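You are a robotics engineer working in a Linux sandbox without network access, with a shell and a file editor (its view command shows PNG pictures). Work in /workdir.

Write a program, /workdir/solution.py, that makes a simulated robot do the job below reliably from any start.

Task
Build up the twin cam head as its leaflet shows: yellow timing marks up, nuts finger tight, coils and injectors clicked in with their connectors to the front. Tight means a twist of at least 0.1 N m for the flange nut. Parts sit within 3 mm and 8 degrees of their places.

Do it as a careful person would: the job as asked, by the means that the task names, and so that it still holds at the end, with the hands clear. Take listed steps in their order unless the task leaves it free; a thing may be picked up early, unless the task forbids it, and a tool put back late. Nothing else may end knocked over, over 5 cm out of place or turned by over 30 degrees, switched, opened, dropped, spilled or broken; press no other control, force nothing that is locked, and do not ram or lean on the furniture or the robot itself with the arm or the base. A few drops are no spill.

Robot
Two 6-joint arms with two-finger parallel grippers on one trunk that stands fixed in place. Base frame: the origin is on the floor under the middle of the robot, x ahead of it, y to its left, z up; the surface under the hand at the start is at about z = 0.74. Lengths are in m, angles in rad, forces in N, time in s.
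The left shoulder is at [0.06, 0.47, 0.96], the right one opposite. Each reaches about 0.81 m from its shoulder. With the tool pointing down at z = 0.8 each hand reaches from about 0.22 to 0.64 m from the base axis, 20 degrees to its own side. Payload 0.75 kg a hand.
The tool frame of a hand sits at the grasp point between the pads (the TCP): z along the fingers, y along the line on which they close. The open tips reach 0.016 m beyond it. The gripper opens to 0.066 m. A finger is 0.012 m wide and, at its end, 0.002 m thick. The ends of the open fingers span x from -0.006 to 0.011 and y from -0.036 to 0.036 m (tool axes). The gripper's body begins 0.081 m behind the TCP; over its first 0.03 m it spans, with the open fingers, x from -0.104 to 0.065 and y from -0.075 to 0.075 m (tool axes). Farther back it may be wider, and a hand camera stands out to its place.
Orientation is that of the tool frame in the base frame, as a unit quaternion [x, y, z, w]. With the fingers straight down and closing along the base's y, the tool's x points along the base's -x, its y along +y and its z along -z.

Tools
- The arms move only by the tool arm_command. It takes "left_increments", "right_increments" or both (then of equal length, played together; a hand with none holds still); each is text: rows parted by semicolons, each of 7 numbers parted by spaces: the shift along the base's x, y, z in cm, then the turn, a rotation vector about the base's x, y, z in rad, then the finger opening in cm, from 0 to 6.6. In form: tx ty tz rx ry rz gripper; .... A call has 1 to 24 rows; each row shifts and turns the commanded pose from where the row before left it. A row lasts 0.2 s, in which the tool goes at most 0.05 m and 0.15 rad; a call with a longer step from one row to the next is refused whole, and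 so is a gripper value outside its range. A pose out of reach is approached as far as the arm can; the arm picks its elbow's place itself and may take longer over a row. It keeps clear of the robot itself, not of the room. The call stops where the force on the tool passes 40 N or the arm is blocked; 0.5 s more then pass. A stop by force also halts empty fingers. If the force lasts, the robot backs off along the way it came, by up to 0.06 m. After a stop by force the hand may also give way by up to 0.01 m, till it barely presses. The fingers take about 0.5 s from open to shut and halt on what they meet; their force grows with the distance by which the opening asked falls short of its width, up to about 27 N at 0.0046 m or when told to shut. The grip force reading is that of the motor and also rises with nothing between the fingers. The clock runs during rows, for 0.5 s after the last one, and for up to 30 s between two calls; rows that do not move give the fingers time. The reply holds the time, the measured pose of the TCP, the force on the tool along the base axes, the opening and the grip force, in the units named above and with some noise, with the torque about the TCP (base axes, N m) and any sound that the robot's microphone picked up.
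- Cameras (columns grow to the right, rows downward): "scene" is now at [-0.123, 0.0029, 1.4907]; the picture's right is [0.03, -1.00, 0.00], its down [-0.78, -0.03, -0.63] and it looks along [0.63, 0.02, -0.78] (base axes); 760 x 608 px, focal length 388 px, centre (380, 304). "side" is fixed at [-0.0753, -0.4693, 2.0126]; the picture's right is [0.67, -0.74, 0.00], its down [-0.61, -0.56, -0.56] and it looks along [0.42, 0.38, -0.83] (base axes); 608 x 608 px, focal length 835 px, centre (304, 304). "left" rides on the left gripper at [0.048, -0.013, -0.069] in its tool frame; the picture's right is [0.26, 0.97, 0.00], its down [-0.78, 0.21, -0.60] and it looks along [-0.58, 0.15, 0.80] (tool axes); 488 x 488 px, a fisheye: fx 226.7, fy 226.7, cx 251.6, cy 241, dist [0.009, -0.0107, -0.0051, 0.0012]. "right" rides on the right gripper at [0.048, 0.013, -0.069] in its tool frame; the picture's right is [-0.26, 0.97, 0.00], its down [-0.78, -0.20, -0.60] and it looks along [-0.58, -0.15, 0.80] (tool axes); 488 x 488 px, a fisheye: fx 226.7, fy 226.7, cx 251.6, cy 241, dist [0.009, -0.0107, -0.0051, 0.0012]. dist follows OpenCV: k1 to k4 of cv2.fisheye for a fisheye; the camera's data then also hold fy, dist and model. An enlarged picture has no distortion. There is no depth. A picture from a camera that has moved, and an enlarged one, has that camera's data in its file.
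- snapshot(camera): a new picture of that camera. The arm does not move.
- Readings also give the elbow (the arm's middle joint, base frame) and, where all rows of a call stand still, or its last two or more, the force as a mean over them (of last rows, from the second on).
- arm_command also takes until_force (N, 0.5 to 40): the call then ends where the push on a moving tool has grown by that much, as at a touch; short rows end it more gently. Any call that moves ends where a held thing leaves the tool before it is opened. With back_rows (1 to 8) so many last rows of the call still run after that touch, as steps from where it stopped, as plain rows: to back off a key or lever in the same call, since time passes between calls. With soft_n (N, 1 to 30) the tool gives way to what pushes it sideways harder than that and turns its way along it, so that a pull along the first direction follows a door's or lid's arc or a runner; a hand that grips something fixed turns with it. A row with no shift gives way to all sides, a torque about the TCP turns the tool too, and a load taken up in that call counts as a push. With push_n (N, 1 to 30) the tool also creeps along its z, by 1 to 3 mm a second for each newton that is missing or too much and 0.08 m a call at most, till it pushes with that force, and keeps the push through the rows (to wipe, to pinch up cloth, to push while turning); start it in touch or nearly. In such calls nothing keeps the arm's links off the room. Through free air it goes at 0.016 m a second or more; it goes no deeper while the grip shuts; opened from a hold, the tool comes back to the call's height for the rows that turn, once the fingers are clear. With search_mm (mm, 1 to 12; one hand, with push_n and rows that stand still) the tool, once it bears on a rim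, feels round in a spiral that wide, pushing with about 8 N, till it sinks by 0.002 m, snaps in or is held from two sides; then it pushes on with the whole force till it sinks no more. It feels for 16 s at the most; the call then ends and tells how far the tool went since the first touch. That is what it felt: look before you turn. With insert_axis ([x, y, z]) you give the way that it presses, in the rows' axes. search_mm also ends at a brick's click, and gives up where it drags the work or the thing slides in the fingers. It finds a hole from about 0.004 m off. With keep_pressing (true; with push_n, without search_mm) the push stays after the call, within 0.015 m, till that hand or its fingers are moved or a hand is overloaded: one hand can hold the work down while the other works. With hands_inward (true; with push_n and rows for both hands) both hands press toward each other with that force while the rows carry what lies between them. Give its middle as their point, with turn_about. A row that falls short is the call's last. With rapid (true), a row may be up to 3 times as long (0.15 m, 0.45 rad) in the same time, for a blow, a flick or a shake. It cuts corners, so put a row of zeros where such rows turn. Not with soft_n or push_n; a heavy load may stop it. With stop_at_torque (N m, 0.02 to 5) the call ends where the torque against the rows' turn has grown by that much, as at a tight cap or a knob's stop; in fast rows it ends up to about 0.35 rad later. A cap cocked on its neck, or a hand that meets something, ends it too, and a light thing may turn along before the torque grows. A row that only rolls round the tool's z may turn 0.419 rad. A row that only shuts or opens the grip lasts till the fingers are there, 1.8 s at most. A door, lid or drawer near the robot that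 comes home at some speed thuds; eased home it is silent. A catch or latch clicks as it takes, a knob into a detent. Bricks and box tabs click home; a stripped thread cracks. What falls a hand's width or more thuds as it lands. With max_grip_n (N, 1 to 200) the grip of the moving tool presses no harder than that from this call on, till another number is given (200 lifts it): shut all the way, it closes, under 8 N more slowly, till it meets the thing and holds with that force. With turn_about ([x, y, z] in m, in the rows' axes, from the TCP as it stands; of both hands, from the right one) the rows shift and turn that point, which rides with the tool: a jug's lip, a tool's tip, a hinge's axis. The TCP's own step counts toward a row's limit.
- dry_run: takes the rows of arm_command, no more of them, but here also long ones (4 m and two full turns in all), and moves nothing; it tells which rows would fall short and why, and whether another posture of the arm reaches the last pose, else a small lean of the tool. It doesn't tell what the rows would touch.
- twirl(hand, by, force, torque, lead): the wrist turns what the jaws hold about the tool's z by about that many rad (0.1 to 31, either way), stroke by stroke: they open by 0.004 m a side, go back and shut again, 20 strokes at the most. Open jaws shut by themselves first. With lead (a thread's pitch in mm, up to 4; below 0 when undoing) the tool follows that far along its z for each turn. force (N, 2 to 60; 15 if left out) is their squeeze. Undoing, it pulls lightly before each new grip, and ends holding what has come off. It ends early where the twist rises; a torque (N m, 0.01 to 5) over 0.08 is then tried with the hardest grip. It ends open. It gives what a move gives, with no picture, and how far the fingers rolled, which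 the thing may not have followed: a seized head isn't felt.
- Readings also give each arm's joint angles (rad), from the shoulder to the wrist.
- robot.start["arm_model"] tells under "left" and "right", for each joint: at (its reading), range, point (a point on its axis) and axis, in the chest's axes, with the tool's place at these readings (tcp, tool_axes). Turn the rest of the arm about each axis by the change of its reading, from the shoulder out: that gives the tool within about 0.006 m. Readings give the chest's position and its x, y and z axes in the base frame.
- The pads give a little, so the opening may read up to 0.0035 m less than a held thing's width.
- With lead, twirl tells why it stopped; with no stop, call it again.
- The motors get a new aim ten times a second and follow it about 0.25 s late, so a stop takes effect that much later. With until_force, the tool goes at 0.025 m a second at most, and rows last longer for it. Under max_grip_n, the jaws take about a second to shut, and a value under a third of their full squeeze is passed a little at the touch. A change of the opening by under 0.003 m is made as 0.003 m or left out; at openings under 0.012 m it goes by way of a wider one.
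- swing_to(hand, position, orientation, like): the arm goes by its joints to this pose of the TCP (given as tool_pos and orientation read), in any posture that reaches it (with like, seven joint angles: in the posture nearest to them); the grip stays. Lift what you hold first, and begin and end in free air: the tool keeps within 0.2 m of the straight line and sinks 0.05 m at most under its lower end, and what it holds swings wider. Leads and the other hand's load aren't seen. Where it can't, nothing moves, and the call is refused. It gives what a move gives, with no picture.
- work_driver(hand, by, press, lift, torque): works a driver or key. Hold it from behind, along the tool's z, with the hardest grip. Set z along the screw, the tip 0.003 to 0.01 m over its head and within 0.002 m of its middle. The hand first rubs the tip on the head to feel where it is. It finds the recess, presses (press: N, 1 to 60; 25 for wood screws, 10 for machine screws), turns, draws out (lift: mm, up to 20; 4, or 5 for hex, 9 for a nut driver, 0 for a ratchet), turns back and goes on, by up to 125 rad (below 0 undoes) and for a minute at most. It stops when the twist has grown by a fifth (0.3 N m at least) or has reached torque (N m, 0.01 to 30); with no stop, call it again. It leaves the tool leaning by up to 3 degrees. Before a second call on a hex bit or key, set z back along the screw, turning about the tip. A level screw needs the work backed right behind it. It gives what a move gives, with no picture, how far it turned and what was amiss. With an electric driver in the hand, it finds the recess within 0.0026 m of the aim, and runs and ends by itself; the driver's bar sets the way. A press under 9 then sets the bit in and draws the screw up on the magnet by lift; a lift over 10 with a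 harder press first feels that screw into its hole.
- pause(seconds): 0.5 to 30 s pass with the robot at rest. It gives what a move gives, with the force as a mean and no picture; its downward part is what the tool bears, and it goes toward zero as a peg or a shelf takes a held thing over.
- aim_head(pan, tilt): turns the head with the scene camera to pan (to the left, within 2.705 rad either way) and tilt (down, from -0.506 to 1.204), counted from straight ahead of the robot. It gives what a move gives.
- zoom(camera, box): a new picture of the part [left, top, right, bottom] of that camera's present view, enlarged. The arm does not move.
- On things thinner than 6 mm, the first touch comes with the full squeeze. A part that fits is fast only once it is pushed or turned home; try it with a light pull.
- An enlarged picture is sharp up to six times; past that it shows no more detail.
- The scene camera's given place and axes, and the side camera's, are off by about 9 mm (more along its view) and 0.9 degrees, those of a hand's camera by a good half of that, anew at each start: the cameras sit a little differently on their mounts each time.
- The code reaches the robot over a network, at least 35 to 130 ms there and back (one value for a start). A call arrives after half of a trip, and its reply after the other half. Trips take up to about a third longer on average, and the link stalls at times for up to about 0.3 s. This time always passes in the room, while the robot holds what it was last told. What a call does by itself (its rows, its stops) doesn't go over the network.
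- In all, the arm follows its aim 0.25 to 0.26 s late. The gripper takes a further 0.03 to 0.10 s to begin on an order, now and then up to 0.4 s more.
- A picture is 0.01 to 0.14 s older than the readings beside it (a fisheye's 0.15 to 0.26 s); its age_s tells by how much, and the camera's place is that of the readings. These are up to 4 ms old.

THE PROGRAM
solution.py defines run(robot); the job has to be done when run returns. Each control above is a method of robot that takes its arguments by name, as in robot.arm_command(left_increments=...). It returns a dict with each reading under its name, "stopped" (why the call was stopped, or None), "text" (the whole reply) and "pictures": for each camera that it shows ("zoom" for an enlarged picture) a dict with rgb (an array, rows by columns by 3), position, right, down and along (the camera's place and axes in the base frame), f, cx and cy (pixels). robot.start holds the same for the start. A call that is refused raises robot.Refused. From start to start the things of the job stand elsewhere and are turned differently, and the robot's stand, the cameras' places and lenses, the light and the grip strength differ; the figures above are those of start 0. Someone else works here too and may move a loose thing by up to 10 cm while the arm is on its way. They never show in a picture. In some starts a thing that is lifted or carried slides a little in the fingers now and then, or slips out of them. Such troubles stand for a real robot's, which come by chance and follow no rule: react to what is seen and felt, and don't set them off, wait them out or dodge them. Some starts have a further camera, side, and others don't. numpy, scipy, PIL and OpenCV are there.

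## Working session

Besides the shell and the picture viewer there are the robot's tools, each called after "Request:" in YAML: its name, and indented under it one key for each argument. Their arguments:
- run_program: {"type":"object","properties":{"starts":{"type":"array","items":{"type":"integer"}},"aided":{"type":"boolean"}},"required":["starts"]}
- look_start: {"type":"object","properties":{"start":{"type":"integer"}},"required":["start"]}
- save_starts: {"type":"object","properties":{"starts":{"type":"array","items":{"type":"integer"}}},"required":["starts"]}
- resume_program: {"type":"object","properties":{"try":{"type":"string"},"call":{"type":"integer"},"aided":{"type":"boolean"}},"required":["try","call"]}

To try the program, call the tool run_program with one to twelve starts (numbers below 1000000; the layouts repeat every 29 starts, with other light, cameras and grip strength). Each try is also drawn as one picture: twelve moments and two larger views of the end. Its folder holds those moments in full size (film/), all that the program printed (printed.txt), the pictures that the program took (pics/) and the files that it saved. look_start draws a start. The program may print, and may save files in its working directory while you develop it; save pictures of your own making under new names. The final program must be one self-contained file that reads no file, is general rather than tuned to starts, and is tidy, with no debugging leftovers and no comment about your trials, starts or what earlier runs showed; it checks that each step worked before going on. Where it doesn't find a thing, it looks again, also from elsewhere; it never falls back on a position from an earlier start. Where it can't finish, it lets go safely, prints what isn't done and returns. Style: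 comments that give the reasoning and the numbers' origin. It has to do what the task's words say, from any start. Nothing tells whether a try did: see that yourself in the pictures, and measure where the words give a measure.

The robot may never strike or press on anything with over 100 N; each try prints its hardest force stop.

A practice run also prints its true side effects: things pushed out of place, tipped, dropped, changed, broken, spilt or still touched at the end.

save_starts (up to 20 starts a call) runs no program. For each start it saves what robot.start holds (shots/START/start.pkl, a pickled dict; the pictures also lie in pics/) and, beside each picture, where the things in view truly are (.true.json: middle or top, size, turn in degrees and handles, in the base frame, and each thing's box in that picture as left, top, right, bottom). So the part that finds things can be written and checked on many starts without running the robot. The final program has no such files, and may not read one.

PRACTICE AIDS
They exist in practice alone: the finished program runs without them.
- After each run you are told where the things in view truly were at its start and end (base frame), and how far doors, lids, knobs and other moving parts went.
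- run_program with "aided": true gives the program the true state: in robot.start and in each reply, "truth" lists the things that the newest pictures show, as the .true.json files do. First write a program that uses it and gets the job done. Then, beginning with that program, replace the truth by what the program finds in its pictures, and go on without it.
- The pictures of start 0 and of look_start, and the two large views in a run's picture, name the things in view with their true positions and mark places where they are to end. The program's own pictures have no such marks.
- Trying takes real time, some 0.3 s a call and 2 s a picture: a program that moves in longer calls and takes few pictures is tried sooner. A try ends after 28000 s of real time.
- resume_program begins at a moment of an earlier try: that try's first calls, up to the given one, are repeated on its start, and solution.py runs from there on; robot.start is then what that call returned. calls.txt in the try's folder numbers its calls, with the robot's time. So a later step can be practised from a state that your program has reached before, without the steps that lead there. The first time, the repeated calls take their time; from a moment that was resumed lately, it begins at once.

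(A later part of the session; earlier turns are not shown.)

```bash
cd /workdir && cat src/a_geom.py src/b_vision.py
```

```text
import itertools

import cv2
import numpy as np
from scipy.linalg import block_diag
from scipy.spatial.transform import Rotation

# Lengths are in mm and angles in rad throughout; the robot's metres and centimetres
# appear only where it is called.  A pose is a 4 x 4 matrix.
DEG = np.pi / 180
X, Y, Z = np.eye(3)


def unit(v):
    v = np.asarray(v, float)
    return v / np.maximum(np.linalg.norm(v, axis=-1, keepdims=True), 1e-12)


def rot(vector):
    return Rotation.from_rotvec(np.array(vector, float)).as_matrix()


def rotvec(matrix):
    return Rotation.from_matrix(matrix).as_rotvec()


def pose(position=(0, 0, 0), matrix=np.eye(3)):
    T = np.eye(4)
    T[:3, :3], T[:3, 3] = matrix, position
    return T


def shift(x=0.0, y=0.0, z=0.0):
    return pose((x, y, z))


def turn(vector):
    return pose(matrix=rot(vector))


def inv(T):
    return pose(-T[:3, :3].T @ T[:3, 3], T[:3, :3].T)


def apply(T, points):
    return np.asarray(points, float) @ T[:3, :3].T + T[:3, 3]


def from_six(v):
    return pose(v[:3], rot(v[3:]))


def to_six(T):
    return np.r_[T[:3, 3], rotvec(T[:3, :3])]


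def yaw_of(T):
    return np.arctan2(T[1, 0], T[0, 0])


def wrap(angle, period=2 * np.pi):
    return (angle + period / 2) % period - period / 2


def lean_of(T):
    """Angle between a pose's z and the vertical."""
    return np.arccos(np.clip(T[2, 2], -1, 1))


def squared(matrix):
    """The rotation nearest to a matrix of rounded numbers."""
    u, _, vt = np.linalg.svd(matrix)
    return u @ vt


def difference(A, B):
    """The shift and the turn, in the room's axes, that take pose B to pose A."""
    return np.r_[A[:3, 3] - B[:3, 3], rotvec(A[:3, :3] @ B[:3, :3].T)]


def moved(T, by):
    return pose(T[:3, 3] + by[:3], rot(by[3:]) @ T[:3, :3])


# ---------------------------------------------------------------- shapes and their fit to pictures

class Shape:
    """What a camera sees of a rigid thing: points on its sharp edges, points on the axes of
    its round faces (whose outline depends on the view) and convex solids that hide edges."""

    def __init__(self, spacing=3.0):
        self.spacing = spacing
        self.rows = []      # point, direction, length that it stands for, radius of a round face
        self.solids = []    # per solid: outward normals and offsets, middle, radius

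    def line(self, a, b, radius=0.0):
        a, b = np.array(a, float), np.array(b, float)
        length = np.linalg.norm(b - a)
        n = max(2, int(round(length / self.spacing)))
        for s in (np.arange(n) + 0.5) / n:
            for r in ((radius, -radius) if radius else (0.0,)):
                self.rows.append(np.r_[a + s * (b - a), unit(b - a), length / n, r])

    def outline(self, corners, closed=True):
        corners = list(corners)
        for a, b in zip(corners, corners[1:] + corners[:closed]):
            self.line(a, b)

    def circle(self, middle, radius, axis=Z, arc=(0, 2 * np.pi)):
        u, v = plane_axes(axis)
        span = arc[1] - arc[0]
        n = max(int(span * 2.5), int(round(span * radius / self.spacing)), 2)
        for a in arc[0] + span * (np.arange(n) + 0.5) / n:
            self.rows.append(np.r_[middle + radius * (np.cos(a) * u + np.sin(a) * v),
                                   np.cos(a) * v - np.sin(a) * u, span * radius / n, 0])

    def solid(self, ring_a, ring_b):
        """The convex body between two rings of corners, a little shrunk so that it doesn't
        hide its own visible edges."""
        a, b = np.array(ring_a, float), np.array(ring_b, float)
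        corners = np.vstack([a, b])
        middle = corners.mean(0)
        normals = unit(np.vstack([np.cross(np.roll(a, -1, 0) - a, b - a),
                                  np.cross(a[1] - a[0], a[2] - a[0]), np.cross(b[1] - b[0], b[2] - b[0])]))
        normals *= np.sign(np.sum(normals * (np.vstack([a, a[0], b[0]]) - middle), 1))[:, None]
        self.solids.append((normals, (corners @ normals.T).max(0) - 0.3, middle,
                            np.linalg.norm(corners - middle, axis=1).max()))

    def prism(self, ring, along, edges=True):
        ring = np.array(ring, float)
        self.solid(ring, ring + along)
        if edges:
            self.outline(ring)
            self.outline(ring + along)
            for p in ring:
                self.line(p, p + along)

    def box(self, xs, ys, zs, edges=True):
        self.prism(rectangle(xs, ys, zs[0]), Z * (zs[1] - zs[0]), edges)

    def slab(self, xs, ys, zs, corner):
        """A box whose upright edges are rounded: only the rim of its top is sharp."""
        for side in (0, 1):
            self.line((xs[side], ys[0] + corner, zs[1]), (xs[side], ys[1] - corner, zs[1]))
            self.line((xs[0] + corner, ys[side], zs[1]), (xs[1] - corner, ys[side], zs[1]))
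        self.box(xs, ys, zs, edges=False)

    def rod(self, a, b, radius, rims=(True, True), sides=True):
        a, b = np.array(a, float), np.array(b, float)
        axis = unit(b - a)
        self.prism(polygon(a, radius, 10, axis), b - a, edges=False)
        if sides:
            self.line(a, b, radius)
        for end, wanted in zip((a, b), rims):
            if wanted:
                self.circle(end, radius, axis)

    def done(self):
        self.rows = np.array(self.rows).reshape(-1, 8)
        return self


def plane_axes(axis):
    u = unit(np.cross(Y if abs(axis[1]) < 0.9 else Z, axis))
    return u, np.cross(axis, u)


def polygon(middle, radius, sides, axis=Z, start=0.0):
    u, v = plane_axes(axis)
    angles = start + 2 * np.pi * np.arange(sides)[:, None] / sides
    return middle + radius * (np.cos(angles) * u + np.sin(angles) * v)


def rectangle(xs, ys, z):
    return np.array([(xs[0], ys[0], z), (xs[1], ys[0], z), (xs[1], ys[1], z), (xs[0], ys[1], z)], float)


class Body:
    """A rigid thing, a hand or a camera, placed in its parent (or in the room)."""

    def __init__(self, name, T, shape=None, parent=None):
        self.name, self.T, self.shape, self.parent = name, T, shape, parent

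    @property
    def world(self):
        return self.T if self.parent is None else self.parent.world @ self.T

    def rides_on(self, other):
        return self is other or (self.parent is not None and self.parent.rides_on(other))

    def attach(self, parent):
        world = self.world
        self.parent, self.T = parent, world if parent is None else inv(parent.world) @ world


class View:
    """One picture, with the body of the camera that took it (x right, y down, z ahead)."""

    def __init__(self, picture, camera):
        self.camera = camera
        self.rgb = np.asarray(picture["rgb"])
        self.smooth = cv2.GaussianBlur(self.rgb.astype(np.float32), (0, 0), 0.7)
        self.f, self.centre = picture["f"], np.array([picture["cx"], picture["cy"]], float)
        self.dist = np.array(picture["dist"]) if picture.get("model") == "fisheye" else None
        self.size = np.array(self.rgb.shape[1::-1])

    def bent(self, angle):
        return angle * (1 + sum(k * angle ** (2 * i + 2) for i, k in enumerate(self.dist)))

    def project(self, points):
        p = apply(inv(self.camera.world), points)
        if self.dist is None:
            flat = p[..., :2] / np.maximum(p[..., 2:], 1e-3)
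        else:
            off = np.maximum(np.linalg.norm(p[..., :2], axis=-1, keepdims=True), 1e-9)
            flat = p[..., :2] / off * self.bent(np.minimum(np.arctan2(off, p[..., 2:]), 1.5))
        return self.centre + self.f * flat - 0.5    # the given centre counts from the picture's corner

    def rays(self, pixels):
        flat = (np.asarray(pixels, float) + 0.5 - self.centre) / self.f
        ahead = np.ones(flat.shape[:-1] + (1,))
        if self.dist is not None:
            angle = seen = np.linalg.norm(flat, axis=-1, keepdims=True)
            for _ in range(6):
                angle = angle + seen - self.bent(angle)
            flat, ahead = unit(flat) * np.sin(angle), np.cos(angle)
        return unit(np.concatenate([flat, ahead], -1)) @ self.camera.world[:3, :3].T

    def on_level(self, pixels, z):
        """Where these pixels' rays meet the level plane at that height."""
        eye, rays = self.camera.world[:3, 3], self.rays(pixels)
        return eye + rays * (z - eye[2]) / np.minimum(rays[..., 2:], -1e-3)

    def contains(self, pixels, margin=3):
        inside = np.all((pixels > margin) & (pixels < self.size - 1 - margin), -1)
        if self.dist is not None:       # the fisheye's picture is round
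            inside &= np.linalg.norm(pixels - self.centre, axis=-1) < 0.49 * self.size[0] - margin
        return inside

    def colours(self, pixels):
        return sample(self.smooth, pixels)

    def edge_field(self, blur):
        """Each pixel's edge direction as (cos, sin) of twice its angle, so that clutter sums to zero."""
        gx, gy = (cv2.Sobel(self.smooth, cv2.CV_32F, *order) / 8 for order in ((1, 0), (0, 1)))
        field = np.dstack([np.mean(gx * gx - gy * gy, 2), np.mean(2 * gx * gy, 2)])
        return cv2.GaussianBlur(field / (np.mean(gx * gx + gy * gy, 2, keepdims=True) + 30), (0, 0), blur)


def sample(image, pixels):
    flat = np.asarray(pixels, np.float32).reshape(-1, 2)
    padded = np.resize(flat, (len(flat) // 512 + 1, 512, 2))      # remap wants short sides
    found = cv2.remap(image, padded, None, cv2.INTER_LINEAR, borderMode=cv2.BORDER_REPLICATE)
    return found.reshape(padded.shape[0] * 512, -1)[:len(flat)].reshape(np.shape(pixels)[:-1] + (-1,))


def hidden(points, eye, bodies):
    """Which of these points some solid hides from the eye."""
    result = np.zeros(len(points), bool)
    for body in bodies:
        back = inv(body.world)
        start, local = apply(back, eye), apply(back, points)
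        way = local - start
        towards = unit(way)
        for normals, offsets, middle, radius in body.shape.solids:
            miss = np.sum((middle - start) ** 2) - (towards @ (middle - start)) ** 2
            near = np.flatnonzero((miss < radius ** 2) & ~result)
            if len(near):
                rate = way[near] @ normals.T
                cross = (offsets - normals @ start) / np.where(np.abs(rate) < 1e-9, 1e-9, rate)
                enter = np.maximum(np.where(rate < 0, cross, 0).max(1), 0)
                leave = np.minimum(np.where(rate < 0, 1, cross).min(1), 1)
                result[near] = enter < leave
    return result


def edge_points(body, view, rows):
    """The edge points of these rows of a shape, and their directions, in the room."""
    T = body.world
    points, directions = apply(T, rows[:, :3]), rows[:, 3:6] @ T[:3, :3].T
    if rows[:, 7].any():        # a round face's outline lies where the line of sight grazes it
        to_eye = view.camera.world[:3, 3] - points
        to_eye -= directions * np.sum(to_eye * directions, 1, keepdims=True)
        radius = rows[:, 7:8]
        sine = np.clip(radius / np.maximum(np.linalg.norm(to_eye, axis=1, keepdims=True), 1e-6), -1, 1)
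        points = points + radius * (sine * unit(to_eye) + np.sqrt(1 - sine ** 2) * np.cross(directions, unit(to_eye)))
    return points, directions


class Edges:
    """The edges of one body that one view should show, and where the picture has them."""

    def __init__(self, view, body, obstacles):
        self.view, self.body = view, body
        points, _ = edge_points(body, view, body.shape.rows)
        self.index = np.flatnonzero(view.contains(view.project(points)))
        self.index = self.index[~hidden(points[self.index], view.camera.world[:3, 3], obstacles)]
        self.rows = body.shape.rows[self.index]

    def place(self):
        self.points, directions = edge_points(self.body, self.view, self.rows)
        self.pixels = self.view.project(self.points)
        step = (self.view.project(self.points + 0.1 * directions) - self.pixels) / 0.1
        self.along = unit(step)
        self.across = self.along[:, ::-1] * (1, -1)
        # Points less than 5 px apart tell the same, so they share one vote.
        self.share = np.minimum(np.linalg.norm(step, axis=1) * self.rows[:, 6] / 5, 1)

    def contrast(self, reach):
        """The change of colour across each edge, at whole pixels out to the reach."""
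        steps = np.arange(-reach - 1, reach + 2)[None, :, None, None]
        sides = np.array([-1.5, 0, 1.5])[None, None, :, None]
        spots = self.pixels[:, None, None] + steps * self.across[:, None, None] + sides * self.along[:, None, None]
        profile = self.view.colours(spots).mean(2)
        return np.linalg.norm(profile[:, 2:] - profile[:, :-2], axis=2) / np.sqrt(3)

    def match(self, doubt):
        """Pair each point with the picture's clearest edge within about `doubt` pixels."""
        self.place()
        reach = int(2 * doubt) + 2
        c = self.contrast(reach)
        left, mid, right = c[:, :-2], c[:, 1:-1], c[:, 2:]
        offsets = np.arange(1 - reach, reach) + 0.5 * (left - right) / np.minimum(left - 2 * mid + right, -1e-6)
        strength = np.where((mid >= left) & (mid > right), np.clip((mid - 4) / 20, 0, 1), 0)   # grain reaches 4
        merit = strength * np.exp(-0.5 * np.minimum((offsets / doubt) ** 2, 50))
        best = (np.arange(len(c)), merit.argmax(1))
        self.offset = np.where(strength[best] > 0, offsets[best], 0)
        self.strength = strength[best]
        self.target = self.pixels + self.offset[:, None] * self.across

    def votes(self, within=1.0):
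        """How much of the expected edge length was found in place, and how much was expected."""
        return np.sum(self.share * (self.strength > 0.15) * (np.abs(self.offset) < within)), np.sum(self.share)


def as_covariance(doubts):
    doubts = np.array(doubts, float)
    return doubts if doubts.ndim == 2 else np.diag(np.maximum(doubts, 1e-5) ** 2)


class Fit:
    """Moves the free bodies till the edges of the seen bodies lie on those in the pictures.

    `free` maps a body to its six doubts (shifts along and turns about its own axes) or to their
    covariance, which also tie it to where it was believed to be.  `doubts` is the narrowing
    search in pixels.  With `seen` None, `views` maps each view to the bodies that it shows."""

    def __init__(self, views, seen, free, obstacles=(), doubts=(6, 4, 2.5, 1.5, 1, 1), ties=None):
        self.free = {body: np.linalg.inv(as_covariance(d)) for body, d in free.items()}
        self.ties = {body: body.T.copy() for body in free} | (ties or {})
        shown = views if seen is None else dict.fromkeys(views, seen)
        for i, doubt in enumerate(doubts):
            if i in (0, len(doubts) // 2):
                self.edges = [Edges(view, body, dict.fromkeys([*bodies, *obstacles]))
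                              for view, bodies in shown.items() for body in bodies]
                self.edges = [e for e in self.edges if len(e.rows)]
            for e in self.edges:
                e.match(doubt)
            for _ in range(2 if free else 0):
                self.step(doubt)
        for e in self.edges:
            e.match(1.0)

    def step(self, doubt):
        bodies = list(self.free)
        normal = block_diag(*self.free.values())
        pull = normal @ np.concatenate([to_six(inv(b.T) @ self.ties[b]) for b in bodies])
        for e in self.edges:
            points, _ = edge_points(e.body, e.view, e.rows)
            pixels = e.view.project(points)
            slope = np.stack([np.sum((e.view.project(points + 0.05 * axis) - pixels) * e.across, 1) / 0.05
                              for axis in np.eye(3)], 1)
            miss = np.sum((e.target - pixels) * e.across, 1)
            # An edge's points err together, hence a whole pixel of noise for each.
            weight = e.share * e.strength / (1 + (miss / (0.6 * doubt)) ** 2) / max(1.0, 0.5 * doubt) ** 2
            J = np.zeros((len(points), 6 * len(bodies)))
            for k, b in enumerate(bodies):
                sign = int(e.body.rides_on(b)) - int(e.view.camera.rides_on(b))
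                if sign:
                    T = b.world
                    J[:, 6 * k:6 * k + 3] = sign * slope @ T[:3, :3]
                    J[:, 6 * k + 3:6 * k + 6] = sign * np.cross(points - T[:3, 3], slope) @ T[:3, :3]
            normal += J.T @ (J * weight[:, None])
            pull += J.T @ (weight * miss)
        covariance = np.linalg.inv(normal)
        change = covariance @ pull
        self.covariance = {b: covariance[6 * k:6 * k + 6, 6 * k:6 * k + 6] for k, b in enumerate(bodies)}
        for k, b in enumerate(bodies):
            b.T = b.T @ from_six(change[6 * k:6 * k + 6])

    def votes(self, bodies=None, view=None):
        chosen = [e.votes() for e in self.edges
                  if (bodies is None or e.body in bodies) and view in (None, e.view)]
        return np.sum(chosen, 0) if chosen else np.zeros(2)

    def quality(self, bodies=None, view=None):
        """The share of the expected edges that the pictures show in place."""
        found, expected = self.votes(bodies, view)
        return found / (expected + 3)


def sweep(view, bodies, motions, blur, obstacles=()):
    """How well the picture shows the bodies after each of these small motions in the room."""
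    edges = [e for e in (Edges(view, b, list(dict.fromkeys([*bodies, *obstacles]))) for b in bodies) if len(e.rows)]
    if not edges:
        return np.zeros(len(motions))
    for e in edges:
        e.place()
    points, across, share = (np.concatenate([getattr(e, name) for e in edges]) for name in ("points", "across", "share"))
    # 300 points spread evenly along the edges are plenty for a coarse score.
    chosen = np.searchsorted(np.cumsum(share), (np.arange(300) + 0.5) / 300 * share.sum())
    points, (nx, ny) = points[chosen], across[chosen].T
    wanted = np.stack([nx * nx - ny * ny, 2 * nx * ny], 1)
    field, scores = view.edge_field(blur), []
    for part in np.array_split(np.array(motions), len(motions) // 500 + 1):
        moved = points @ part[:, :3, :3].transpose(0, 2, 1) + part[:, None, :3, 3]
        scores.append(np.sum(sample(field, view.project(moved)) * wanted, 2).mean(1))
    return np.concatenate(scores)


def cast_about(view, bodies, mover, doubts, obstacles=(), blurs=(5, 3, 2), tries=2000):
    """Put a body or a camera's carrier in the best of many poses within its doubts.  Each round
    searches more narrowly round the winner of the last."""
    root = np.linalg.cholesky(as_covariance(doubts))
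    random = np.random.default_rng(tries)
    for k, blur in enumerate(blurs):
        steps = random.normal(size=(tries >> k, 6)) @ root.T * 0.4 ** k
        steps[0] = 0
        changes = np.tile(np.eye(4), (len(steps), 1, 1))
        changes[:, :3, :3], changes[:, :3, 3] = rot(steps[:, 3:]), steps[:, :3]
        motions = mover.world @ changes @ inv(mover.world)
        if view.camera.rides_on(mover):
            motions = np.linalg.inv(motions)
        mover.T = mover.T @ changes[np.argmax(sweep(view, bodies, motions, blur, obstacles))]


def grid(reach, step):
    line = np.arange(-(reach // step), reach // step + 0.5) * step
    return [(a, b) for a in line for b in line if np.hypot(a, b) <= reach + 1e-9]


def square_up(view, bodies, carrier, reach, obstacles=(), pixels=3.0):
    """Turn the camera's carrier about the lens, by up to that angle, till the bodies line up."""
    eye = view.camera.world
    motions = [eye @ turn((a, b, 0)) @ inv(eye) for a, b in grid(reach, pixels / view.f)]
    best = motions[np.argmax(sweep(view, bodies, motions, 0.7 * pixels, obstacles))]
    carrier.T = carrier.T @ inv(carrier.world) @ inv(best) @ carrier.world
```

```bash
cd /workdir && cat src/c_shapes.py src/d_kin.py src/f_look.py src/g_plan.py
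```

```text
# ---------------------------------------------------------------- the kit
# All sizes were measured in enlarged pictures from several sides.  The head's frame stands on
# the bench under its middle: x from inlet to exhaust, y towards the sprockets' end.

DECK = 84.0         # the face with the tappet bores
SADDLE = 110.0      # the camshafts' axis, and the face that the bridges sit on
STUD_TIP = 137.5
WELL_TOP = 104.0    # the coils' tubes
BOSS_TOP = 63.0     # the injectors' bosses
TAPPET_HEIGHT, BRIDGE_HEIGHT, NUT_HEIGHT = 24.0, 18.0, 13.0
NUT_FLATS = 12.4
BORES = [(x, y) for x in (45, -45) for y in (-62, -26, 26, 62)]
STUDS = [(x, y) for y in (-95, 95) for x in (70, -70)]
WELLS = [(0, -44), (0, 44)]
PORTS = [(-100.5, -44), (-100.5, 44)]
LABEL_X = 73.0      # the INLET and EXHAUST labels lie this far either side of the middle


def head_shape():
    s = Shape(4)
    s.slab((-95, 95), (-144.6, 144.6), (0, 7), 9)
    s.slab((-84.8, 84.8), (-107.8, 107.8), (7, DECK), 9)
    for x, y in BORES:
        s.circle((x, y, DECK), 15)
    for x, y in STUDS:
        s.rod((x, y, SADDLE), (x, y, STUD_TIP - 1), 4, rims=(False, False))
        s.circle((x, y, STUD_TIP), 3.1)
        s.circle((np.sign(x) * 84, np.sign(y) * 134, 11.7), 4.9)        # the plate's bolts
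    for x, y in WELLS:
        s.rod((x, y, DECK), (x, y, WELL_TOP), 13.9, rims=(False, True))
        s.circle((x, y, WELL_TOP), 10.8)
    for x, y in PORTS:
        s.slab((-112.8, -80), (y - 21.9, y + 21.9), (24, BOSS_TOP), 7)
        s.circle((x, y, BOSS_TOP), 7.2)
        s.circle((-115.5, y, 35.2), 9, X)
    for side in (-1, 1):
        s.outline(rectangle((side * LABEL_X - 8, side * LABEL_X + 8), (-38, 38), DECK))
        ys = sorted((side * 86, side * 104))        # a bearing wall with its two saddles
        s.box((-80, 80), ys, (DECK, 98), edges=False)
        for xs in ((-80, -57.6), (-32.4, 32.4), (57.6, 80)):
            s.box(xs, ys, (98, SADDLE), edges=False)
            s.outline(rectangle(xs, ys, SADDLE))
        for y in ys:
            s.line((-80, y, DECK), (-80, y, SADDLE))
    ys = (-118, -111)                               # the red plate, slotted for the camshafts' tails
    s.box((-66, 66), ys, (60, 99), edges=False)
    for xs in ((-66, -51.3), (-38.6, 38.6), (51.3, 66)):
        s.box(xs, ys, (99, 114.2), edges=False)
        s.outline(rectangle(xs, ys, 114.2))
    s.outline([(-66, -118, 114), (-66, -118, 60), (66, -118, 60), (66, -118, 114)], closed=False)
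    s.outline([(-66, -111, 114), (-66, -111, 60), (-66, -118, 60)], closed=False)
    return s.done()


def tray_shape():
    s = Shape(5)
    s.slab((-52, 52), (-106, 106), (0, 6.4), 5)
    return s.done()


def stand_shape():
    """The stand of the coils and injectors."""
    s = Shape(5)
    s.slab((-22, 22), (-106, 106), (0, 19.2), 5)
    return s.done()


def cradle_shape():
    """The cradle of the camshafts."""
    s = Shape(5)
    s.box((-55.8, 55.8), (-100, 100), (0, 3), edges=False)
    s.outline(rectangle((-55.8, 55.8), (-100, 100), 3))
    for ys in ((-100, -90), (90, 100)):
        s.box((-56, 56), ys, (3, 21), edges=False)
        for xs in ((-56, -44.6), (-19.4, 19.4), (44.6, 56)):
            s.box(xs, ys, (21, 33.8), edges=False)
            s.outline(rectangle(xs, ys, 33.8))
        for y in ys:
            s.line((-56, y, 3), (-56, y, 33.8))
    return s.done()


def tappet_shape():
    """Origin in the middle of its foot."""
    s = Shape(2.5)
    s.rod(0.7 * Z, (TAPPET_HEIGHT - 0.3) * Z, 13.95)
    s.circle(TAPPET_HEIGHT * Z, 10)         # the shim
    return s.done()


def camshaft_shape():
    """Origin in the middle of the coloured band, y towards the sprocket, z to the timing mark."""
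    s = Shape(3)
    s.rod(-11 * Y, 11 * Y, 10.5)
    for side in (-1, 1):
        for a, b in ((11.5, 19.7), (32.3, 55.7), (68.3, 80)):
            s.rod(side * a * Y, side * b * Y, 10.4, rims=(False, False))
        s.rod(side * 80 * Y, side * 84 * Y, 14.5)                               # thrust collar
        s.rod(side * 85 * Y, side * 104.6 * Y, 11.3, rims=(False, True))        # journal
        heel = [(side * 15.2 * np.cos(a), 0, 15.2 * np.sin(a)) for a in np.linspace(-2.1, 2.1, 9)]
        nose = [(side * (6.7 * np.cos(a) - 16), 0, 6.7 * np.sin(a)) for a in np.linspace(2.1, 4.18, 4)]
        for middle in (side * 26, side * 62):
            ring = np.array(heel + nose) + (middle - 6.3) * Y
            s.prism(ring, 12.6 * Y, edges=False)
            s.outline(ring)
            s.outline(ring + 12.6 * Y)
    s.rod(105 * Y, 118 * Y, 10.4, rims=(False, False))
    s.rod(118 * Y, 126 * Y, 28, rims=(False, False), sides=False)               # sprocket
    s.outline(rectangle((-3, 3), (117.7, 126.3), 29.3))                         # timing mark
    s.box((-4.1, 4.1), (-122, -108), (-10, 10))                                 # flat tail
    return s.done()


def bridge_shape():
    """Origin in the middle of its underside, x along it."""
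    s = Shape(4)
    s.box((-80, 80), (-9, 9), (0, BRIDGE_HEIGHT), edges=False)
    s.outline(rectangle((-80, 80), (-9, 9), BRIDGE_HEIGHT))
    for end in (-1, 1):
        s.circle((end * 70, 0, BRIDGE_HEIGHT), 4.3)
        s.line((end * 80, -9, 0), (end * 80, 9, 0))
        for y in (-9, 9):
            s.line((end * 80, y, 0), (end * 80, y, BRIDGE_HEIGHT))
            s.line((end * 57, y, 0), (end * 80, y, 0))
            s.line((0, y, 0), (end * 33, y, 0))
    return s.done()


def nut_shape():
    """Origin under the flange; two of its flats face along y."""
    s = Shape(1.8)
    ring = polygon(1.6 * Z, NUT_FLATS / np.sqrt(3), 6)
    rise = (NUT_HEIGHT - 1.6) * Z
    s.prism(ring, rise, edges=False)
    s.outline(ring + rise)
    for corner in ring:
        s.line(corner, corner + rise)
    s.circle(NUT_HEIGHT * Z, 4.3)
    s.rod(0 * Z, 1.5 * Z, 8.35, sides=False)
    return s.done()


def injector_shape():
    """Origin in the middle of its top; the connector points along -x."""
    s = Shape(2)
    s.rod(-10 * Z, 0 * Z, 6, rims=(False, True), sides=False)
    s.rod(-46 * Z, -10.4 * Z, 8.7, rims=(False, True))
    s.box((-21, -8), (-6.5, 6.5), (-26.9, -16.2))
    return s.done()


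def coil_shape():
    """Origin in the middle of its top; the connector points along -x."""
    s = Shape(3)
    s.box((-14.5, 14.5), (-14.5, 14.5), (-20, -0.7), edges=False)
    s.outline(rectangle((-13, 13), (-13, 13), 0))
    s.box((-29, -14.5), (-8.5, 8.5), (-16.1, -5.5))
    s.rod(-43.5 * Z, -20 * Z, 13.35, rims=(True, False))
    s.rod(-90 * Z, -43.5 * Z, 10.5, rims=(False, False))
    return s.done()


def finger_shape(side):
    """The finger on that side of the hand's y; origin in the middle of its tip's inner edge."""
    def section(back):
        return np.array([(5.2 + 0.193 * back, side * 0.094 * back, -back),
                         (5.2 + 0.193 * back, side * (0.4 + 0.488 * back), -back),
                         (-5.2 - 0.339 * back, side * (0.4 + 0.488 * back), -back),
                         (-5.2 - 0.339 * back, side * 0.094 * back, -back)])
    s = Shape(2)
    tip, middle, root = section(0), section(38), section(52)
    for a, b in ((tip[1], middle[1]), (tip[3], middle[3]), (tip[0], tip[3])):
        s.line(a, b)
    for x in (2.7, -8.5):       # the window in the finger
        s.line((-1.4, side * 1.8, -17.7), (x, side * 3.8, -38))
    s.solid(tip + (0, -side * 0.4, 0.4), root + (0.6, -side * 0.4, 0))
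    s.solid(root, root - 45 * Z)
    return s.done()


# ---------------------------------------------------------------- kinematics

JOINTS = [0, 1, 3, 4, 5, 6]     # the readings list seven joints, of which this arm has six
DOWN = np.diag([-1.0, 1.0, -1.0])


def aim(azimuth, tilt=0.0):
    """Fingers closing level, tipped from straight down towards the azimuth."""
    return rot(azimuth * Z) @ rot(-tilt * Y) @ DOWN


class Kinematics:
    def __init__(self, model, chest):
        self.at = np.array(model["at"])[JOINTS]
        self.low, self.high = np.array(model["range"])[JOINTS].T
        self.points = apply(chest, np.array(model["point"])[JOINTS] * 1000)
        self.axes = unit(np.array(model["axis"])[JOINTS]) @ chest[:3, :3].T
        self.crosses = np.array([np.cross(axis, np.eye(3)).T for axis in self.axes])
        self.tool = chest @ pose(np.array(model["tcp"]) * 1000, squared(np.array(model["tool_axes"]).T))
        self.shoulder = self.points[1]

    def chain(self, q):
        """The tool's pose at these joint angles, and a point on each joint's axis and its direction."""
        T, points, axes = np.eye(4), [], []
        for point, axis, K, angle in zip(self.points, self.axes, self.crosses, q - self.at):
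            points.append(apply(T, point))
            axes.append(T[:3, :3] @ axis)
            R = np.eye(3) + np.sin(angle) * K + (1 - np.cos(angle)) * K @ K
            T = T @ pose(point - R @ point, R)
        return T @ self.tool, np.array(points), np.array(axes)

    def forward(self, q):
        return self.chain(q)[0]

    def jacobian(self, q):
        T, points, axes = self.chain(q)
        return T, np.hstack([np.cross(axes, T[:3, 3] - points), axes]).T

    def inverse(self, goal, q):
        """Joint angles near q that reach the goal, or None."""
        q, weight = np.array(q, float), np.array([1, 1, 1, 200, 200, 200.0])
        for _ in range(60):
            T, J = self.jacobian(q)
            miss, J = weight * difference(goal, T), J * weight[:, None]
            if np.abs(miss).max() < 0.005:
                return q if np.all((q > self.low) & (q < self.high)) else None
            step = np.linalg.solve(J.T @ J + np.eye(6) * (0.01 + np.linalg.norm(miss)), J.T @ miss)
            q += step / max(1, np.abs(step).max() / 0.4)
        return None


def find_camera_mount(arm):
    """Find the hand's camera from how it sees its own fingers at three openings."""
    shots = []
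    for opening in (66, 40, 20):
        arm.grip(opening)
        picture = arm.robot.zoom(camera=arm.side, box=[130, 130, 370, 370])["pictures"]["zoom"]
        shots.append((View(picture, arm.camera), [Body("finger", f.T, f.shape, arm.hand) for f in arm.fingers]))
    # The given place of the camera lies some 5 mm too near the fingertips, and up to 10 mm off that.
    steps = [shift(*s) for s in itertools.product(np.arange(-12, 12.1, 1.5), np.arange(-12, 12.1, 1.5), range(-8, 19, 2))]
    motions = arm.hand.T @ np.array(steps) @ inv(arm.hand.T)
    best = steps[np.argmax(sum(sweep(view, fingers, motions, 4) for view, fingers in shots))]
    arm.camera.T = inv(best) @ arm.camera.T
    fit = Fit(dict(shots), None, {arm.camera: [3, 3, 3] + [0.5 * DEG] * 3}, doubts=(10, 8, 6, 4, 3, 2, 1.5, 1, 1))
    return fit


def sight(arm, marks, view):
    """Find the hand from its camera's view of things whose places are known."""
    believed, doubt = arm.hand.T, arm.calibration.doubt(arm.q)
    obstacles = arm.fingers + [arm.held] * bool(arm.held)
    if Fit([view], marks, {}, obstacles, (1,)).votes()[1] < 60:     # too little of them is in view
        return None
    spread = np.sqrt(np.trace(doubt[:3, :3]))
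    for widen in (1, 2, 4):
        arm.hand.T = believed
        if spread * widen > 1.8:
            cast_about(view, marks, arm.hand, doubt * widen ** 2, obstacles, tries=3000 + widen)
        fit = Fit([view], marks, {arm.hand: doubt * (3 * widen) ** 2}, obstacles, (5, 4, 3, 2, 1.5, 1, 1), {arm.hand: believed})
        if fit.quality() > 0.55:
            return fit
    arm.hand.T = believed
    return None


# ---------------------------------------------------------------- room for the hand

BENCH = 740.0


def box_points(xs, ys, zs, step=15):
    lines = [np.linspace(a, b, int(abs(b - a) / step) + 2) for a, b in (xs, ys, zs)]
    points = np.array(list(itertools.product(*lines)))
    return points[np.any((points == points.min(0)) | (points == points.max(0)), 1)]


def hand_points(arm, opening):
    """Points on the hand's skin: the fingers, their rail, the fisheye and the bracket opposite."""
    points = []
    for side, back in itertools.product((-1, 1), (0, 4, 8, 13, 19, 26, 34, 43, 52, 65, 80)):
        front, rear = 5.2 + 0.193 * back, -5.2 - 0.339 * back
        for x, y in itertools.product(np.linspace(front, rear, 4), (0.094 * back, 0.8 + 0.488 * back)):
            points.append((x, side * (opening / 2 + y), -back))
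    lens = arm.camera.T[1, 3]
    return np.vstack([points, box_points((-45, 22), (-75, 75), (-130, -96)), box_points((-110, -45), (-30, 30), (-150, -96)),
                      box_points((30, 54), (lens - 14, lens + 14), (-96, -78)), box_points((22, 60), (lens - 20, lens + 20), (-125, -96))])


def skin(body):
    """Points on a body's edges and round faces, in its parent's frame."""
    rows = body.shape.rows
    round_rows = rows[rows[:, 7] > 0]
    rings = [polygon(r[:3], r[7], 6, r[3:6]) for r in round_rows]
    return apply(body.T, np.vstack([rows[rows[:, 7] == 0, :3], *rings]))


def clearance(points, bodies, most=30.0):
    """The least distance from these points to the bench and to the bodies."""
    least = min(most, points[:, 2].min() - BENCH)
    for body in bodies:
        local = apply(inv(body.world), points)
        low, high = local.min(0), local.max(0)
        for normals, offsets, middle, radius in body.shape.solids:
            if np.linalg.norm(middle - np.clip(middle, low, high)) < radius + least:
                least = min(least, (local @ normals.T - offsets).max(1).min())
    return least


def posture(arm, hand):
    """The joints for this pose of the hand, with the elbow up and the wrist bent down."""
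    away = hand[:3, 3] - arm.kinematics.shoulder
    waist = np.arctan2(away[1], away[0]) * arm.kinematics.axes[0][2]
    roll = wrap(np.arctan2(away[1], away[0]) - np.arctan2(-hand[0, 1], hand[1, 1])) * arm.kinematics.axes[0][2]
    return arm.joints_for(hand, np.array([waist, 0.4, 1.4, 0, 0.9, roll]))


def ease(arm, hand):
    """How comfortably the arm reaches a pose: 1 well, 0 barely, less not at all.  A stretched elbow
    and a straight wrist both blow up the scatter of the commands."""
    q = posture(arm, hand)
    if q is None:
        return -1.0
    return min((q[2] - 0.3) / 0.4, (q[4] - 0.15) / 0.35, (1.7 - abs(q[3])) / 0.4, (2.85 - abs(q[5])) / 0.4,
               (arm.kinematics.high[1] - 0.05 - q[1]) / 0.1, 1.0)


def within_reach(arm, hand):
    """This pose, tipped about the fingertips as little as makes it easy to reach."""
    away = hand[:3, 3] - arm.kinematics.shoulder
    axis = unit(np.cross(away, Z))
    poses = [moved(hand, np.r_[0, 0, 0, axis * angle * DEG]) for angle in (0, 3, -3, 6, -6, 10, -10, 15, -15, 21, -21, 28, -28)]
    return next((T for T in poses if ease(arm, T) > 0.2), hand)


def travel(arm, goal, obstacles, **options):
    """Up, across and down to the goal, no higher than clears the obstacles."""
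    points = hand_points(arm, max(arm.width, arm.opening))
    if arm.held:
        points = np.vstack([points, skin(arm.held)])
    obstacles = [b for b in obstacles if b is not arm.held]
    start = arm.hand.T
    for height in np.arange(min(start[2, 3], goal[2, 3]), 1100, 15):
        a, b = (within_reach(arm, shift(z=height - T[2, 3]) @ T) if T[2, 3] < height else T for T in (start, goal))
        way = difference(b, a)
        n = int(np.linalg.norm(way[:3]) / 15 + np.linalg.norm(way[3:]) / 0.1) + 2
        if all(clearance(apply(moved(a, way * s), points), obstacles) > 12 for s in np.linspace(0, 1, n)):
            break
    stops = [T for T in (a, b) if T is not start and T is not goal]
    return arm.go(*stops, goal, **options)
```

```bash
cd /workdir && cat src/e_arm.py
```

```text
class Calibration:
    """Where the hand truly is at given joint readings.  Nearly all of the error lies in the six
    joints' zeros, the arm's foot and the gripper's seat; these are learnt from the hand's pictures.

    The hand's frame lies midway between the middles of the fingertips, with the tool's axes."""

    DOUBTS = np.r_[np.array([2, 1.5, 2, 4, 3, 3]) * DEG, 8, 8, 5, np.array([0.4, 0.4, 0.8]) * DEG,
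                   5, 5, 5, np.full(3, 1.2 * DEG)]
    REST = as_covariance([0.4] * 3 + [0.2 * DEG] * 3)      # what these 18 numbers leave unexplained
    TIPS = shift(5.5, 0, 15.5)

    def __init__(self, kinematics):
        self.kinematics = kinematics
        self.errors, self.covariance = np.zeros(18), np.diag(self.DOUBTS ** 2)
        self.sightings = []

    def parts(self):
        middle = pose((550, 0, 850))        # turning the foot about the work keeps its errors apart
        return middle @ from_six(self.errors[6:12]) @ inv(middle), self.TIPS @ from_six(self.errors[12:])

    def predict(self, q):
        """The hand's pose, and how it changes (in its own axes) with each of the errors."""
        foot, seat = self.parts()
        tool, points, axes = self.kinematics.chain(q + self.errors[:6])
        T = foot @ tool @ seat
        points = apply(foot, np.vstack([points, [(550, 0, 850)] * 3]))
        axes = np.vstack([axes @ foot[:3, :3].T, np.eye(3)])
        R = T[:3, :3]
        turns = np.hstack([np.cross(axes, T[:3, 3] - points) @ R, axes @ R])
        return T, np.vstack([turns[:6], np.hstack([R, np.zeros((3, 3))]), turns[6:], np.eye(6)]).T

    def joints_for(self, hand, near):
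        foot, seat = self.parts()
        q = self.kinematics.inverse(inv(foot) @ hand @ inv(seat), near + self.errors[:6])
        return None if q is None else q - self.errors[:6]

    def doubt(self, q):
        slopes = self.predict(q)[1]
        return slopes @ self.covariance @ slopes.T + self.REST

    def learn(self, q, hand, covariance):
        self.sightings = self.sightings[-59:] + [(q, hand, np.linalg.inv(covariance + self.REST))]
        for k in range(4 if len(self.sightings) < 8 else 1):
            normal, pull = np.diag(self.DOUBTS ** -2.0), -self.errors / self.DOUBTS ** 2
            for q, hand, weight in self.sightings:
                T, slopes = self.predict(q)
                miss = to_six(inv(T) @ hand)
                if k or len(self.sightings) >= 8:       # a picture that was misread loses its say
                    weight = weight / (1 + miss @ weight @ miss / 20)
                normal += slopes.T @ weight @ slopes
                pull += slopes.T @ weight @ miss
            self.covariance = np.linalg.inv(normal)
            self.errors = self.errors + self.covariance @ pull


class Trouble(Exception):
    """A step did not work out."""


class Drive:
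    """The command of an arm's joints, and where it leaves them.

    Each joint is a spring with dry friction: it rests until its command has crossed a band whose
    middle is offset by the arm's weight.  The numbers come from a few hundred small test moves."""

    STIFFNESS = np.array([43, 265, 227, 37, 37, 10.4]) * 1000.0     # N mm per rad
    # The sag per mm of lever of the elbow, the wrist and the tool; the friction grows with it.
    SAG = np.array([[0, 13.7, 0, 0, 0, 0], [0, 24, 24.7, 0, 0, 0], [0, 12.3, 12.7, 0, 17, 0]]) * 1e-6
    BAND, GROWTH = np.array([4.6, 1.4, 4.7, 1.7, 1.4, 5]) / 1000, np.array([0, 0.565, 0.33, 0, 0.4, 0])
    # Every shift lands a little off.  So does every turn, and that error stays till the next turn.
    SHIFT_SCATTER, TURN_SCATTER = 0.35, 0.003

    def __init__(self, kinematics, q):
        self.kinematics, self.load = kinematics, 0.0
        self.stray, self.scale = np.zeros(3), np.ones(6)
        self.covariance = np.diag(np.r_[np.zeros(9), 0.2, 0.05, 0.1, 0.2, 0.2, 0.1] ** 2)      # command, stray, scale
        self.lose(q)

    def slack(self, q):
        """The middle and the half width of each joint's band."""
        T, points, axes = self.kinematics.chain(q)
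        levers = [np.sum(axes * np.cross(p - points, -Z), 1) for p in (points[2], points[4], T[:3, 3])]
        sag = -np.sum(self.SAG * levers, 0) - self.load * levers[2] / self.STIFFNESS
        return sag, (self.BAND + self.GROWTH * np.abs(sag)) * self.scale

    def strain(self, q):
        """The torque of the arm's weight and its load on the shoulder, in N m."""
        return -self.slack(q)[0][1] * self.STIFFNESS[1] / 1000

    def to_joints(self, q):
        return np.linalg.inv(self.kinematics.jacobian(q)[1])

    def lead(self, q):
        """How far each joint's command lies from the middle of its band."""
        return self.command + self.to_joints(q)[:, 3:] @ self.stray - q - self.slack(q)[0]

    def forget(self, part, covariance):
        self.covariance[part], self.covariance[:, part] = 0, 0
        self.covariance[part, part] = covariance

    def lose(self, q):
        """The robot has changed the command by itself."""
        sag, band = self.slack(q)
        self.command = q + sag
        self.forget(slice(6), np.diag((2 * band + 0.005) ** 2))

    def carry(self, load, q):
        before = self.slack(q)[0]
        self.load = load
        self.covariance[:6, :6] += np.diag((0.3 * (self.slack(q)[0] - before)) ** 2)

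    def sent(self, command, turned):
        self.covariance[:6, :6] += np.diag(0.0002 ** 2 + (0.003 * (command - self.command)) ** 2)
        self.command = command
        if turned:
            self.stray = np.zeros(3)
            self.forget(slice(6, 9), np.eye(3) * self.TURN_SCATTER ** 2)

    def learn(self, q, ways):
        """In free air every joint rests within its band, and one that has just crept along a known
        way (1 or -1) rests at its edge."""
        band, to_joints, lead = self.slack(q)[1], self.to_joints(q), self.lead(q)
        ways = np.where((ways == 0) & (np.abs(lead) > band), np.sign(lead), ways)
        used = np.flatnonzero(ways)
        slopes = np.c_[np.eye(6), to_joints[:, 3:], -np.diag(ways * band / self.scale)][used]
        noise = self.SHIFT_SCATTER ** 2 * to_joints[used, :3] @ to_joints[used, :3].T + 0.001 ** 2 * np.eye(len(used))
        gain = self.covariance @ slopes.T @ np.linalg.inv(slopes @ self.covariance @ slopes.T + noise)
        change = gain @ (ways * band - lead)[used]
        self.covariance -= gain @ slopes @ self.covariance
        self.command, self.stray = self.command + change[:6], self.stray + change[6:9]
        self.scale = np.clip(self.scale + change[9:], 0.6, 1.5)


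class Arm:
    """One arm with its gripper and camera."""

    def __init__(self, robot, side):
        self.robot, self.side, start = robot, side, robot.start
        chest = pose(np.array(start["chest position"]) * 1000, squared(np.array(start["chest axes"]).T))
        self.kinematics = Kinematics(start["arm_model"][side], chest)
        self.calibration = Calibration(self.kinematics)
        self.hand = Body("hand", np.eye(4))
        self.fingers = [Body("finger", np.eye(4), finger_shape(s), self.hand) for s in (-1, 1)]
        self.rest, self.rest_at = np.zeros(6), np.zeros(3)
        self.read(start)
        self.drive = Drive(self.kinematics, self.q)
        seen = start["pictures"][side]
        self.camera = Body("camera", inv(self.hand.T) @ camera_pose(seen), parent=self.hand)
        self.opening = self.width
        self.held = None
        self.random = np.random.default_rng(0)

    # -- where it is

    def read(self, reply):
        side = self.side
        self.reply = reply
        self.width = reply[side + "_gripper_width"] * 1000
        self.force = np.array(reply[side + "_force"], float)
        for s, finger in zip((-1, 1), self.fingers):
            finger.T = shift(0, s * self.width / 2, 0)
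        # The joint readings come in steps of 0.1 degree; the tool's position is ten times finer.
        q = np.array(reply[side + "_joint angles"])[JOINTS]
        tool = pose(np.array(reply[side + "_tool_pos"]) * 1000, Rotation.from_quat(reply[side + "_orientation"]).as_matrix())
        T, J = self.kinematics.jacobian(q)
        weighted = J.T * np.repeat([(0.0006 / 0.08) ** 2, 1], 3)
        self.q = q + np.linalg.solve(weighted @ J + np.eye(6), weighted @ difference(tool, T))
        T = self.calibration.predict(self.q)[0]
        self.hand.T = T @ from_six(self.rest_near(T))

    def rest_near(self, T):
        """What the last picture showed beyond the calibration holds only near where it was taken."""
        return self.rest * np.exp(-(np.linalg.norm(T[:3, 3] - self.rest_at) / 120) ** 2)

    def seen(self, covariance):
        """A picture has just put the hand where it truly is."""
        if covariance is not None:
            self.calibration.learn(self.q, self.hand.T.copy(), covariance)
        self.rest = to_six(inv(self.calibration.predict(self.q)[0]) @ self.hand.T)
        self.rest_at = self.hand.T[:3, 3].copy()

    def joints_for(self, hand, near=None):
        return self.calibration.joints_for(hand @ inv(from_six(self.rest_near(hand))), self.q if near is None else near)

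    # -- moving

    def play(self, steps, command, hold=2, **options):
        """Send these steps of the commanded pose, which end at that command of the joints."""
        rows = [np.r_[s[:3] / 10, s[3:]] for s in steps] + [np.zeros(6)] * hold
        for first in range(0, len(rows), 24):
            text = ";".join(" ".join(f"{v:.5f}" for v in (*row, self.opening / 10)) for row in rows[first:first + 24])
            self.read(self.robot.arm_command(**{self.side + "_increments": text}, **options))
            if self.reply["stopped"]:
                self.drive.lose(self.q)
                return False
        self.drive.sent(command, np.abs(rows)[:, 3:].sum() > 0.01)
        return True

    def steps_through(self, commands):
        poses = [self.kinematics.forward(c) for c in commands]
        steps = []
        for before, after in zip(poses, poses[1:]):
            step = difference(after, before)
            n = int(max(np.linalg.norm(step[:3]) / 49, np.linalg.norm(step[3:]) / 0.148)) + 1
            steps += [step / n] * n
        return steps

    def spared(self, poses):
        """Under a camshaft the shoulder stalls when it has to rise against more than 10.4 N m.  Beyond
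        9.8 N m it is kept from rising, and the elbow and wrist do the lifting by rolling the shaft."""
        def rolled(angle):
            return T @ self.held.T @ turn(angle * Y) @ inv(self.held.T)

        def shoulder(angle):
            found = self.joints_for(rolled(angle), q)
            return np.inf if found is None else found[1]

        q, roll, result = self.q, 0.0, []
        for k, T in enumerate(poses + poses[-1:] * 30):
            spare = 9.8 - self.drive.strain(q)
            if k >= len(poses) and (roll == 0 or spare < 0):
                break
            highest = q[1] - (0.008 + 0.016 * spare) * (spare > 0)
            low, roll = max(0.0, roll - 0.06), roll + 0.3
            if shoulder(low) >= highest:
                roll = low
            while roll - low > 1e-5:
                middle = (low + roll) / 2
                low, roll = (low, middle) if shoulder(middle) >= highest else (middle, roll)
            result.append(rolled(roll))
            q = self.joints_for(result[-1], q)
            if q is None:
                break
        return result

    def follow(self, poses, free=True, push=np.zeros(6), **options):
        """Take the hand through these poses, one a row, with a steady push (N and N mm) if asked.
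        Each joint's slack is taken up as it sets off or turns back."""
        drive, path = self.drive, [self.q]
        commands, lead = [drive.command], drive.lead(self.q)
        for T in self.spared(poses) if drive.load > 3 else poses:
            q = self.joints_for(T, path[-1])
            if q is None or np.abs(q - path[-1]).max() > 0.9:
                raise Trouble(f"the {self.side} arm does not reach {T[:3, 3].round()}")
            sag, band = drive.slack(q)
            lead = np.clip(np.clip(lead, -band, band) + band * (q - path[-1]) / 0.001, -band, band)
            commands.append(q + sag + lead + self.kinematics.jacobian(q)[1].T @ push / drive.STIFFNESS)
            path.append(q)
        done = self.play(self.steps_through(commands), commands[-1], **options)
        if free and not done:
            raise Trouble(f"the {self.side} arm was stopped on its way")
        if free:                # a fast joint overshoots its edge
            gentle = np.abs(np.diff(path, axis=0)).max() < 0.03
            drive.learn(self.q, np.sign(lead) * (gentle & (np.sign(lead) * (self.q - path[0]) > 0.003) & (np.abs(lead) >= band)))
        return done

    def go(self, *goals, pace=30.0, **options):
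        """Straight from goal to goal at so many mm a row, easing in and out.  Under a load a jerk
        shows as a force, and the stop that follows would let the arm sag, so it goes slower then."""
        poses, before, pace = [], self.hand.T, min(pace, 13 if self.drive.load else pace)
        for goal in goals:
            way = difference(goal, before)
            rows = max(np.linalg.norm(way[:3]) / pace, np.linalg.norm(way[3:]) / min(0.11, pace / 150))
            n = int(np.ceil(rows + 1.5)) if rows > 0.3 else 1
            pacing = np.minimum(np.minimum(np.arange(n, 0, -1) / 3, np.arange(1, n + 1) / 2), 1)
            poses += [moved(before, way * s) for s in np.cumsum(pacing) / pacing.sum()]
            before = goal
        return self.follow(poses, **options)

    def slide(self, points, by, upright=0.5, pace=6.0, free=True, **options):
        """Shift these points of the hand by rows that don't turn, as they land the most precisely.
        Each row is the one of many that is expected to miss least, given the scatter and the slack;
        a miss in height counts `upright` times as much as one across."""
        drive, points = self.drive, np.reshape(points, (-1, 3))
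        by = np.broadcast_to(by, points.shape)
        n = max(1, int(np.ceil(np.linalg.norm(by.mean(0)) / pace)))
        q, before, command, lead, steps = self.q, self.q, drive.command, drive.lead(self.q), []
        start = apply(self.calibration.predict(q)[0], points)
        band, to_joints = drive.slack(q)[1], drive.to_joints(q)
        draws = self.random.normal(size=(24, 18))
        errors = draws[:, :15] @ np.linalg.cholesky(drive.covariance + 1e-12 * np.eye(15)).T
        scatter = errors[:, :6] + np.c_[drive.SHIFT_SCATTER * draws[:, 15:], errors[:, 6:9]] @ to_joints.T
        scatter = np.vstack([scatter, -scatter])[:, None]
        weights = np.tile((1, 1, upright), len(points)) / np.sqrt(len(points))
        for k in range(1, n + 1):
            T, slopes = self.calibration.predict(q)
            wanted = start + by * k / n - apply(T, points)
            effect = np.vstack([T[:3, :3] @ (slopes[:3, :6] + np.cross(slopes[3:, :6].T, p).T) for p in points])
            to_joints, step = drive.to_joints(command)[:, :3], wanted.mean(0)
            for spread in (8, 3, 1.2, 0.5):
                tries = np.vstack([step, step + self.random.normal(0, spread, (200, 3))])
                total = lead + scatter + tries @ to_joints.T
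                misses = ((total - np.clip(total, -band, band)) @ effect.T - wanted.ravel()) * weights
                step = tries[np.argmin(np.sum(misses ** 2, 2).mean(0) + 0.001 * np.sum((tries - wanted.mean(0)) ** 2, 1))]
            total = lead + to_joints @ step
            lead = np.clip(total, -band, band)
            q = q + total - lead
            command = self.kinematics.inverse(shift(*step) @ self.kinematics.forward(command), command)
            if command is None:
                raise Trouble(f"the {self.side} arm is at the end of its reach")
            steps.append(np.r_[step, 0, 0, 0])
        done = self.play(steps, command, **options)
        note(slide=(by.mean(0), (apply(self.calibration.predict(q)[0], points) - start).mean(0), (apply(self.calibration.predict(self.q)[0], points) - start).mean(0), free))
        if done and free:
            drive.learn(self.q, np.sign(self.q - before) * (np.abs(self.q - before) > 0.002))
        return done

    def sink(self, points, goals, within, above=0.0, back=Z, tries=10):
        """Bring these points of the hand down to a little above their goals and that near across.
        The way is corrected while going down, since joints that keep their way are the most exact."""
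        for _ in range(tries):
            misses = np.reshape(goals - apply(self.hand.T, points), (-1, 3))
            across = misses - np.outer(misses @ back, back)
            height, off = -np.max(misses @ back) - above, np.linalg.norm(across.mean(0))
            if off < within and -1.0 < height < 1.3:
                return True
            rise = -max(height * 0.6, min(height, 2.5)) if height > 0.5 else 0.5 - height + 2.5 * (off > within)
            self.slide(points, across + rise * back)
        return False

    def press(self, point, down, round=0.0, laps=1, **options):
        """Push down at a point of the hand with so many N, and sideways in a circle with so many.
        A plain shift would skid outwards, as the wrist gives way more than the shoulder."""
        drive, (T, J) = self.drive, self.kinematics.jacobian(self.q)
        (sag, band), lever = drive.slack(self.q), apply(self.hand.T, point) - self.hand.T[:3, 3] + T[:3, :3] @ Calibration.TIPS[:3, 3]
        angles = np.arange(8 * laps + 1) * np.pi / 4 if round else []
        commands = [drive.command]
        for force in [(0, 0, -down / 2), *[(round * np.cos(a), round * np.sin(a), -down) for a in angles], (0, 0, -down)]:
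            spring = J.T @ np.r_[force, np.cross(lever, force)] / drive.STIFFNESS
            commands.append(self.q + sag + spring + np.clip(5 * spring, -band, band))
        return self.play(self.steps_through(commands), commands[-1], **options)

    def bear(self, load):
        """Stand still with the joints' springs carrying so many N at the fingers, and no more."""
        self.drive.carry(load, self.q)
        commands = [self.drive.command, self.q + self.drive.slack(self.q)[0]]
        return self.play(self.steps_through(commands), commands[-1])

    def grip(self, opening, **options):
        self.opening = opening
        return self.play([], self.drive.command, hold=3, **options)

    # -- looking

    def snapshot(self):
        return View(self.robot.snapshot(camera=self.side)["pictures"][self.side], self.camera)

    def zoom(self, view, middle, span):
        return zoom(self.robot, self.side, view, middle, span)


def camera_pose(picture):
    axes = np.array([picture["right"], picture["down"], picture["along"]]).T
    return pose(np.array(picture["position"]) * 1000, squared(axes))


def zoom(robot, name, view, middle, span):
    """An enlarged picture, so many pixels of the view wide, round that pixel."""
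    half = np.array([1, view.size[1] / view.size[0]]) * span / 2
    middle = np.clip(middle, half, view.size - half)
    box = [float(v) for v in np.r_[middle - half, middle + half]]
    return View(robot.zoom(camera=name, box=box)["pictures"]["zoom"], view.camera)
```

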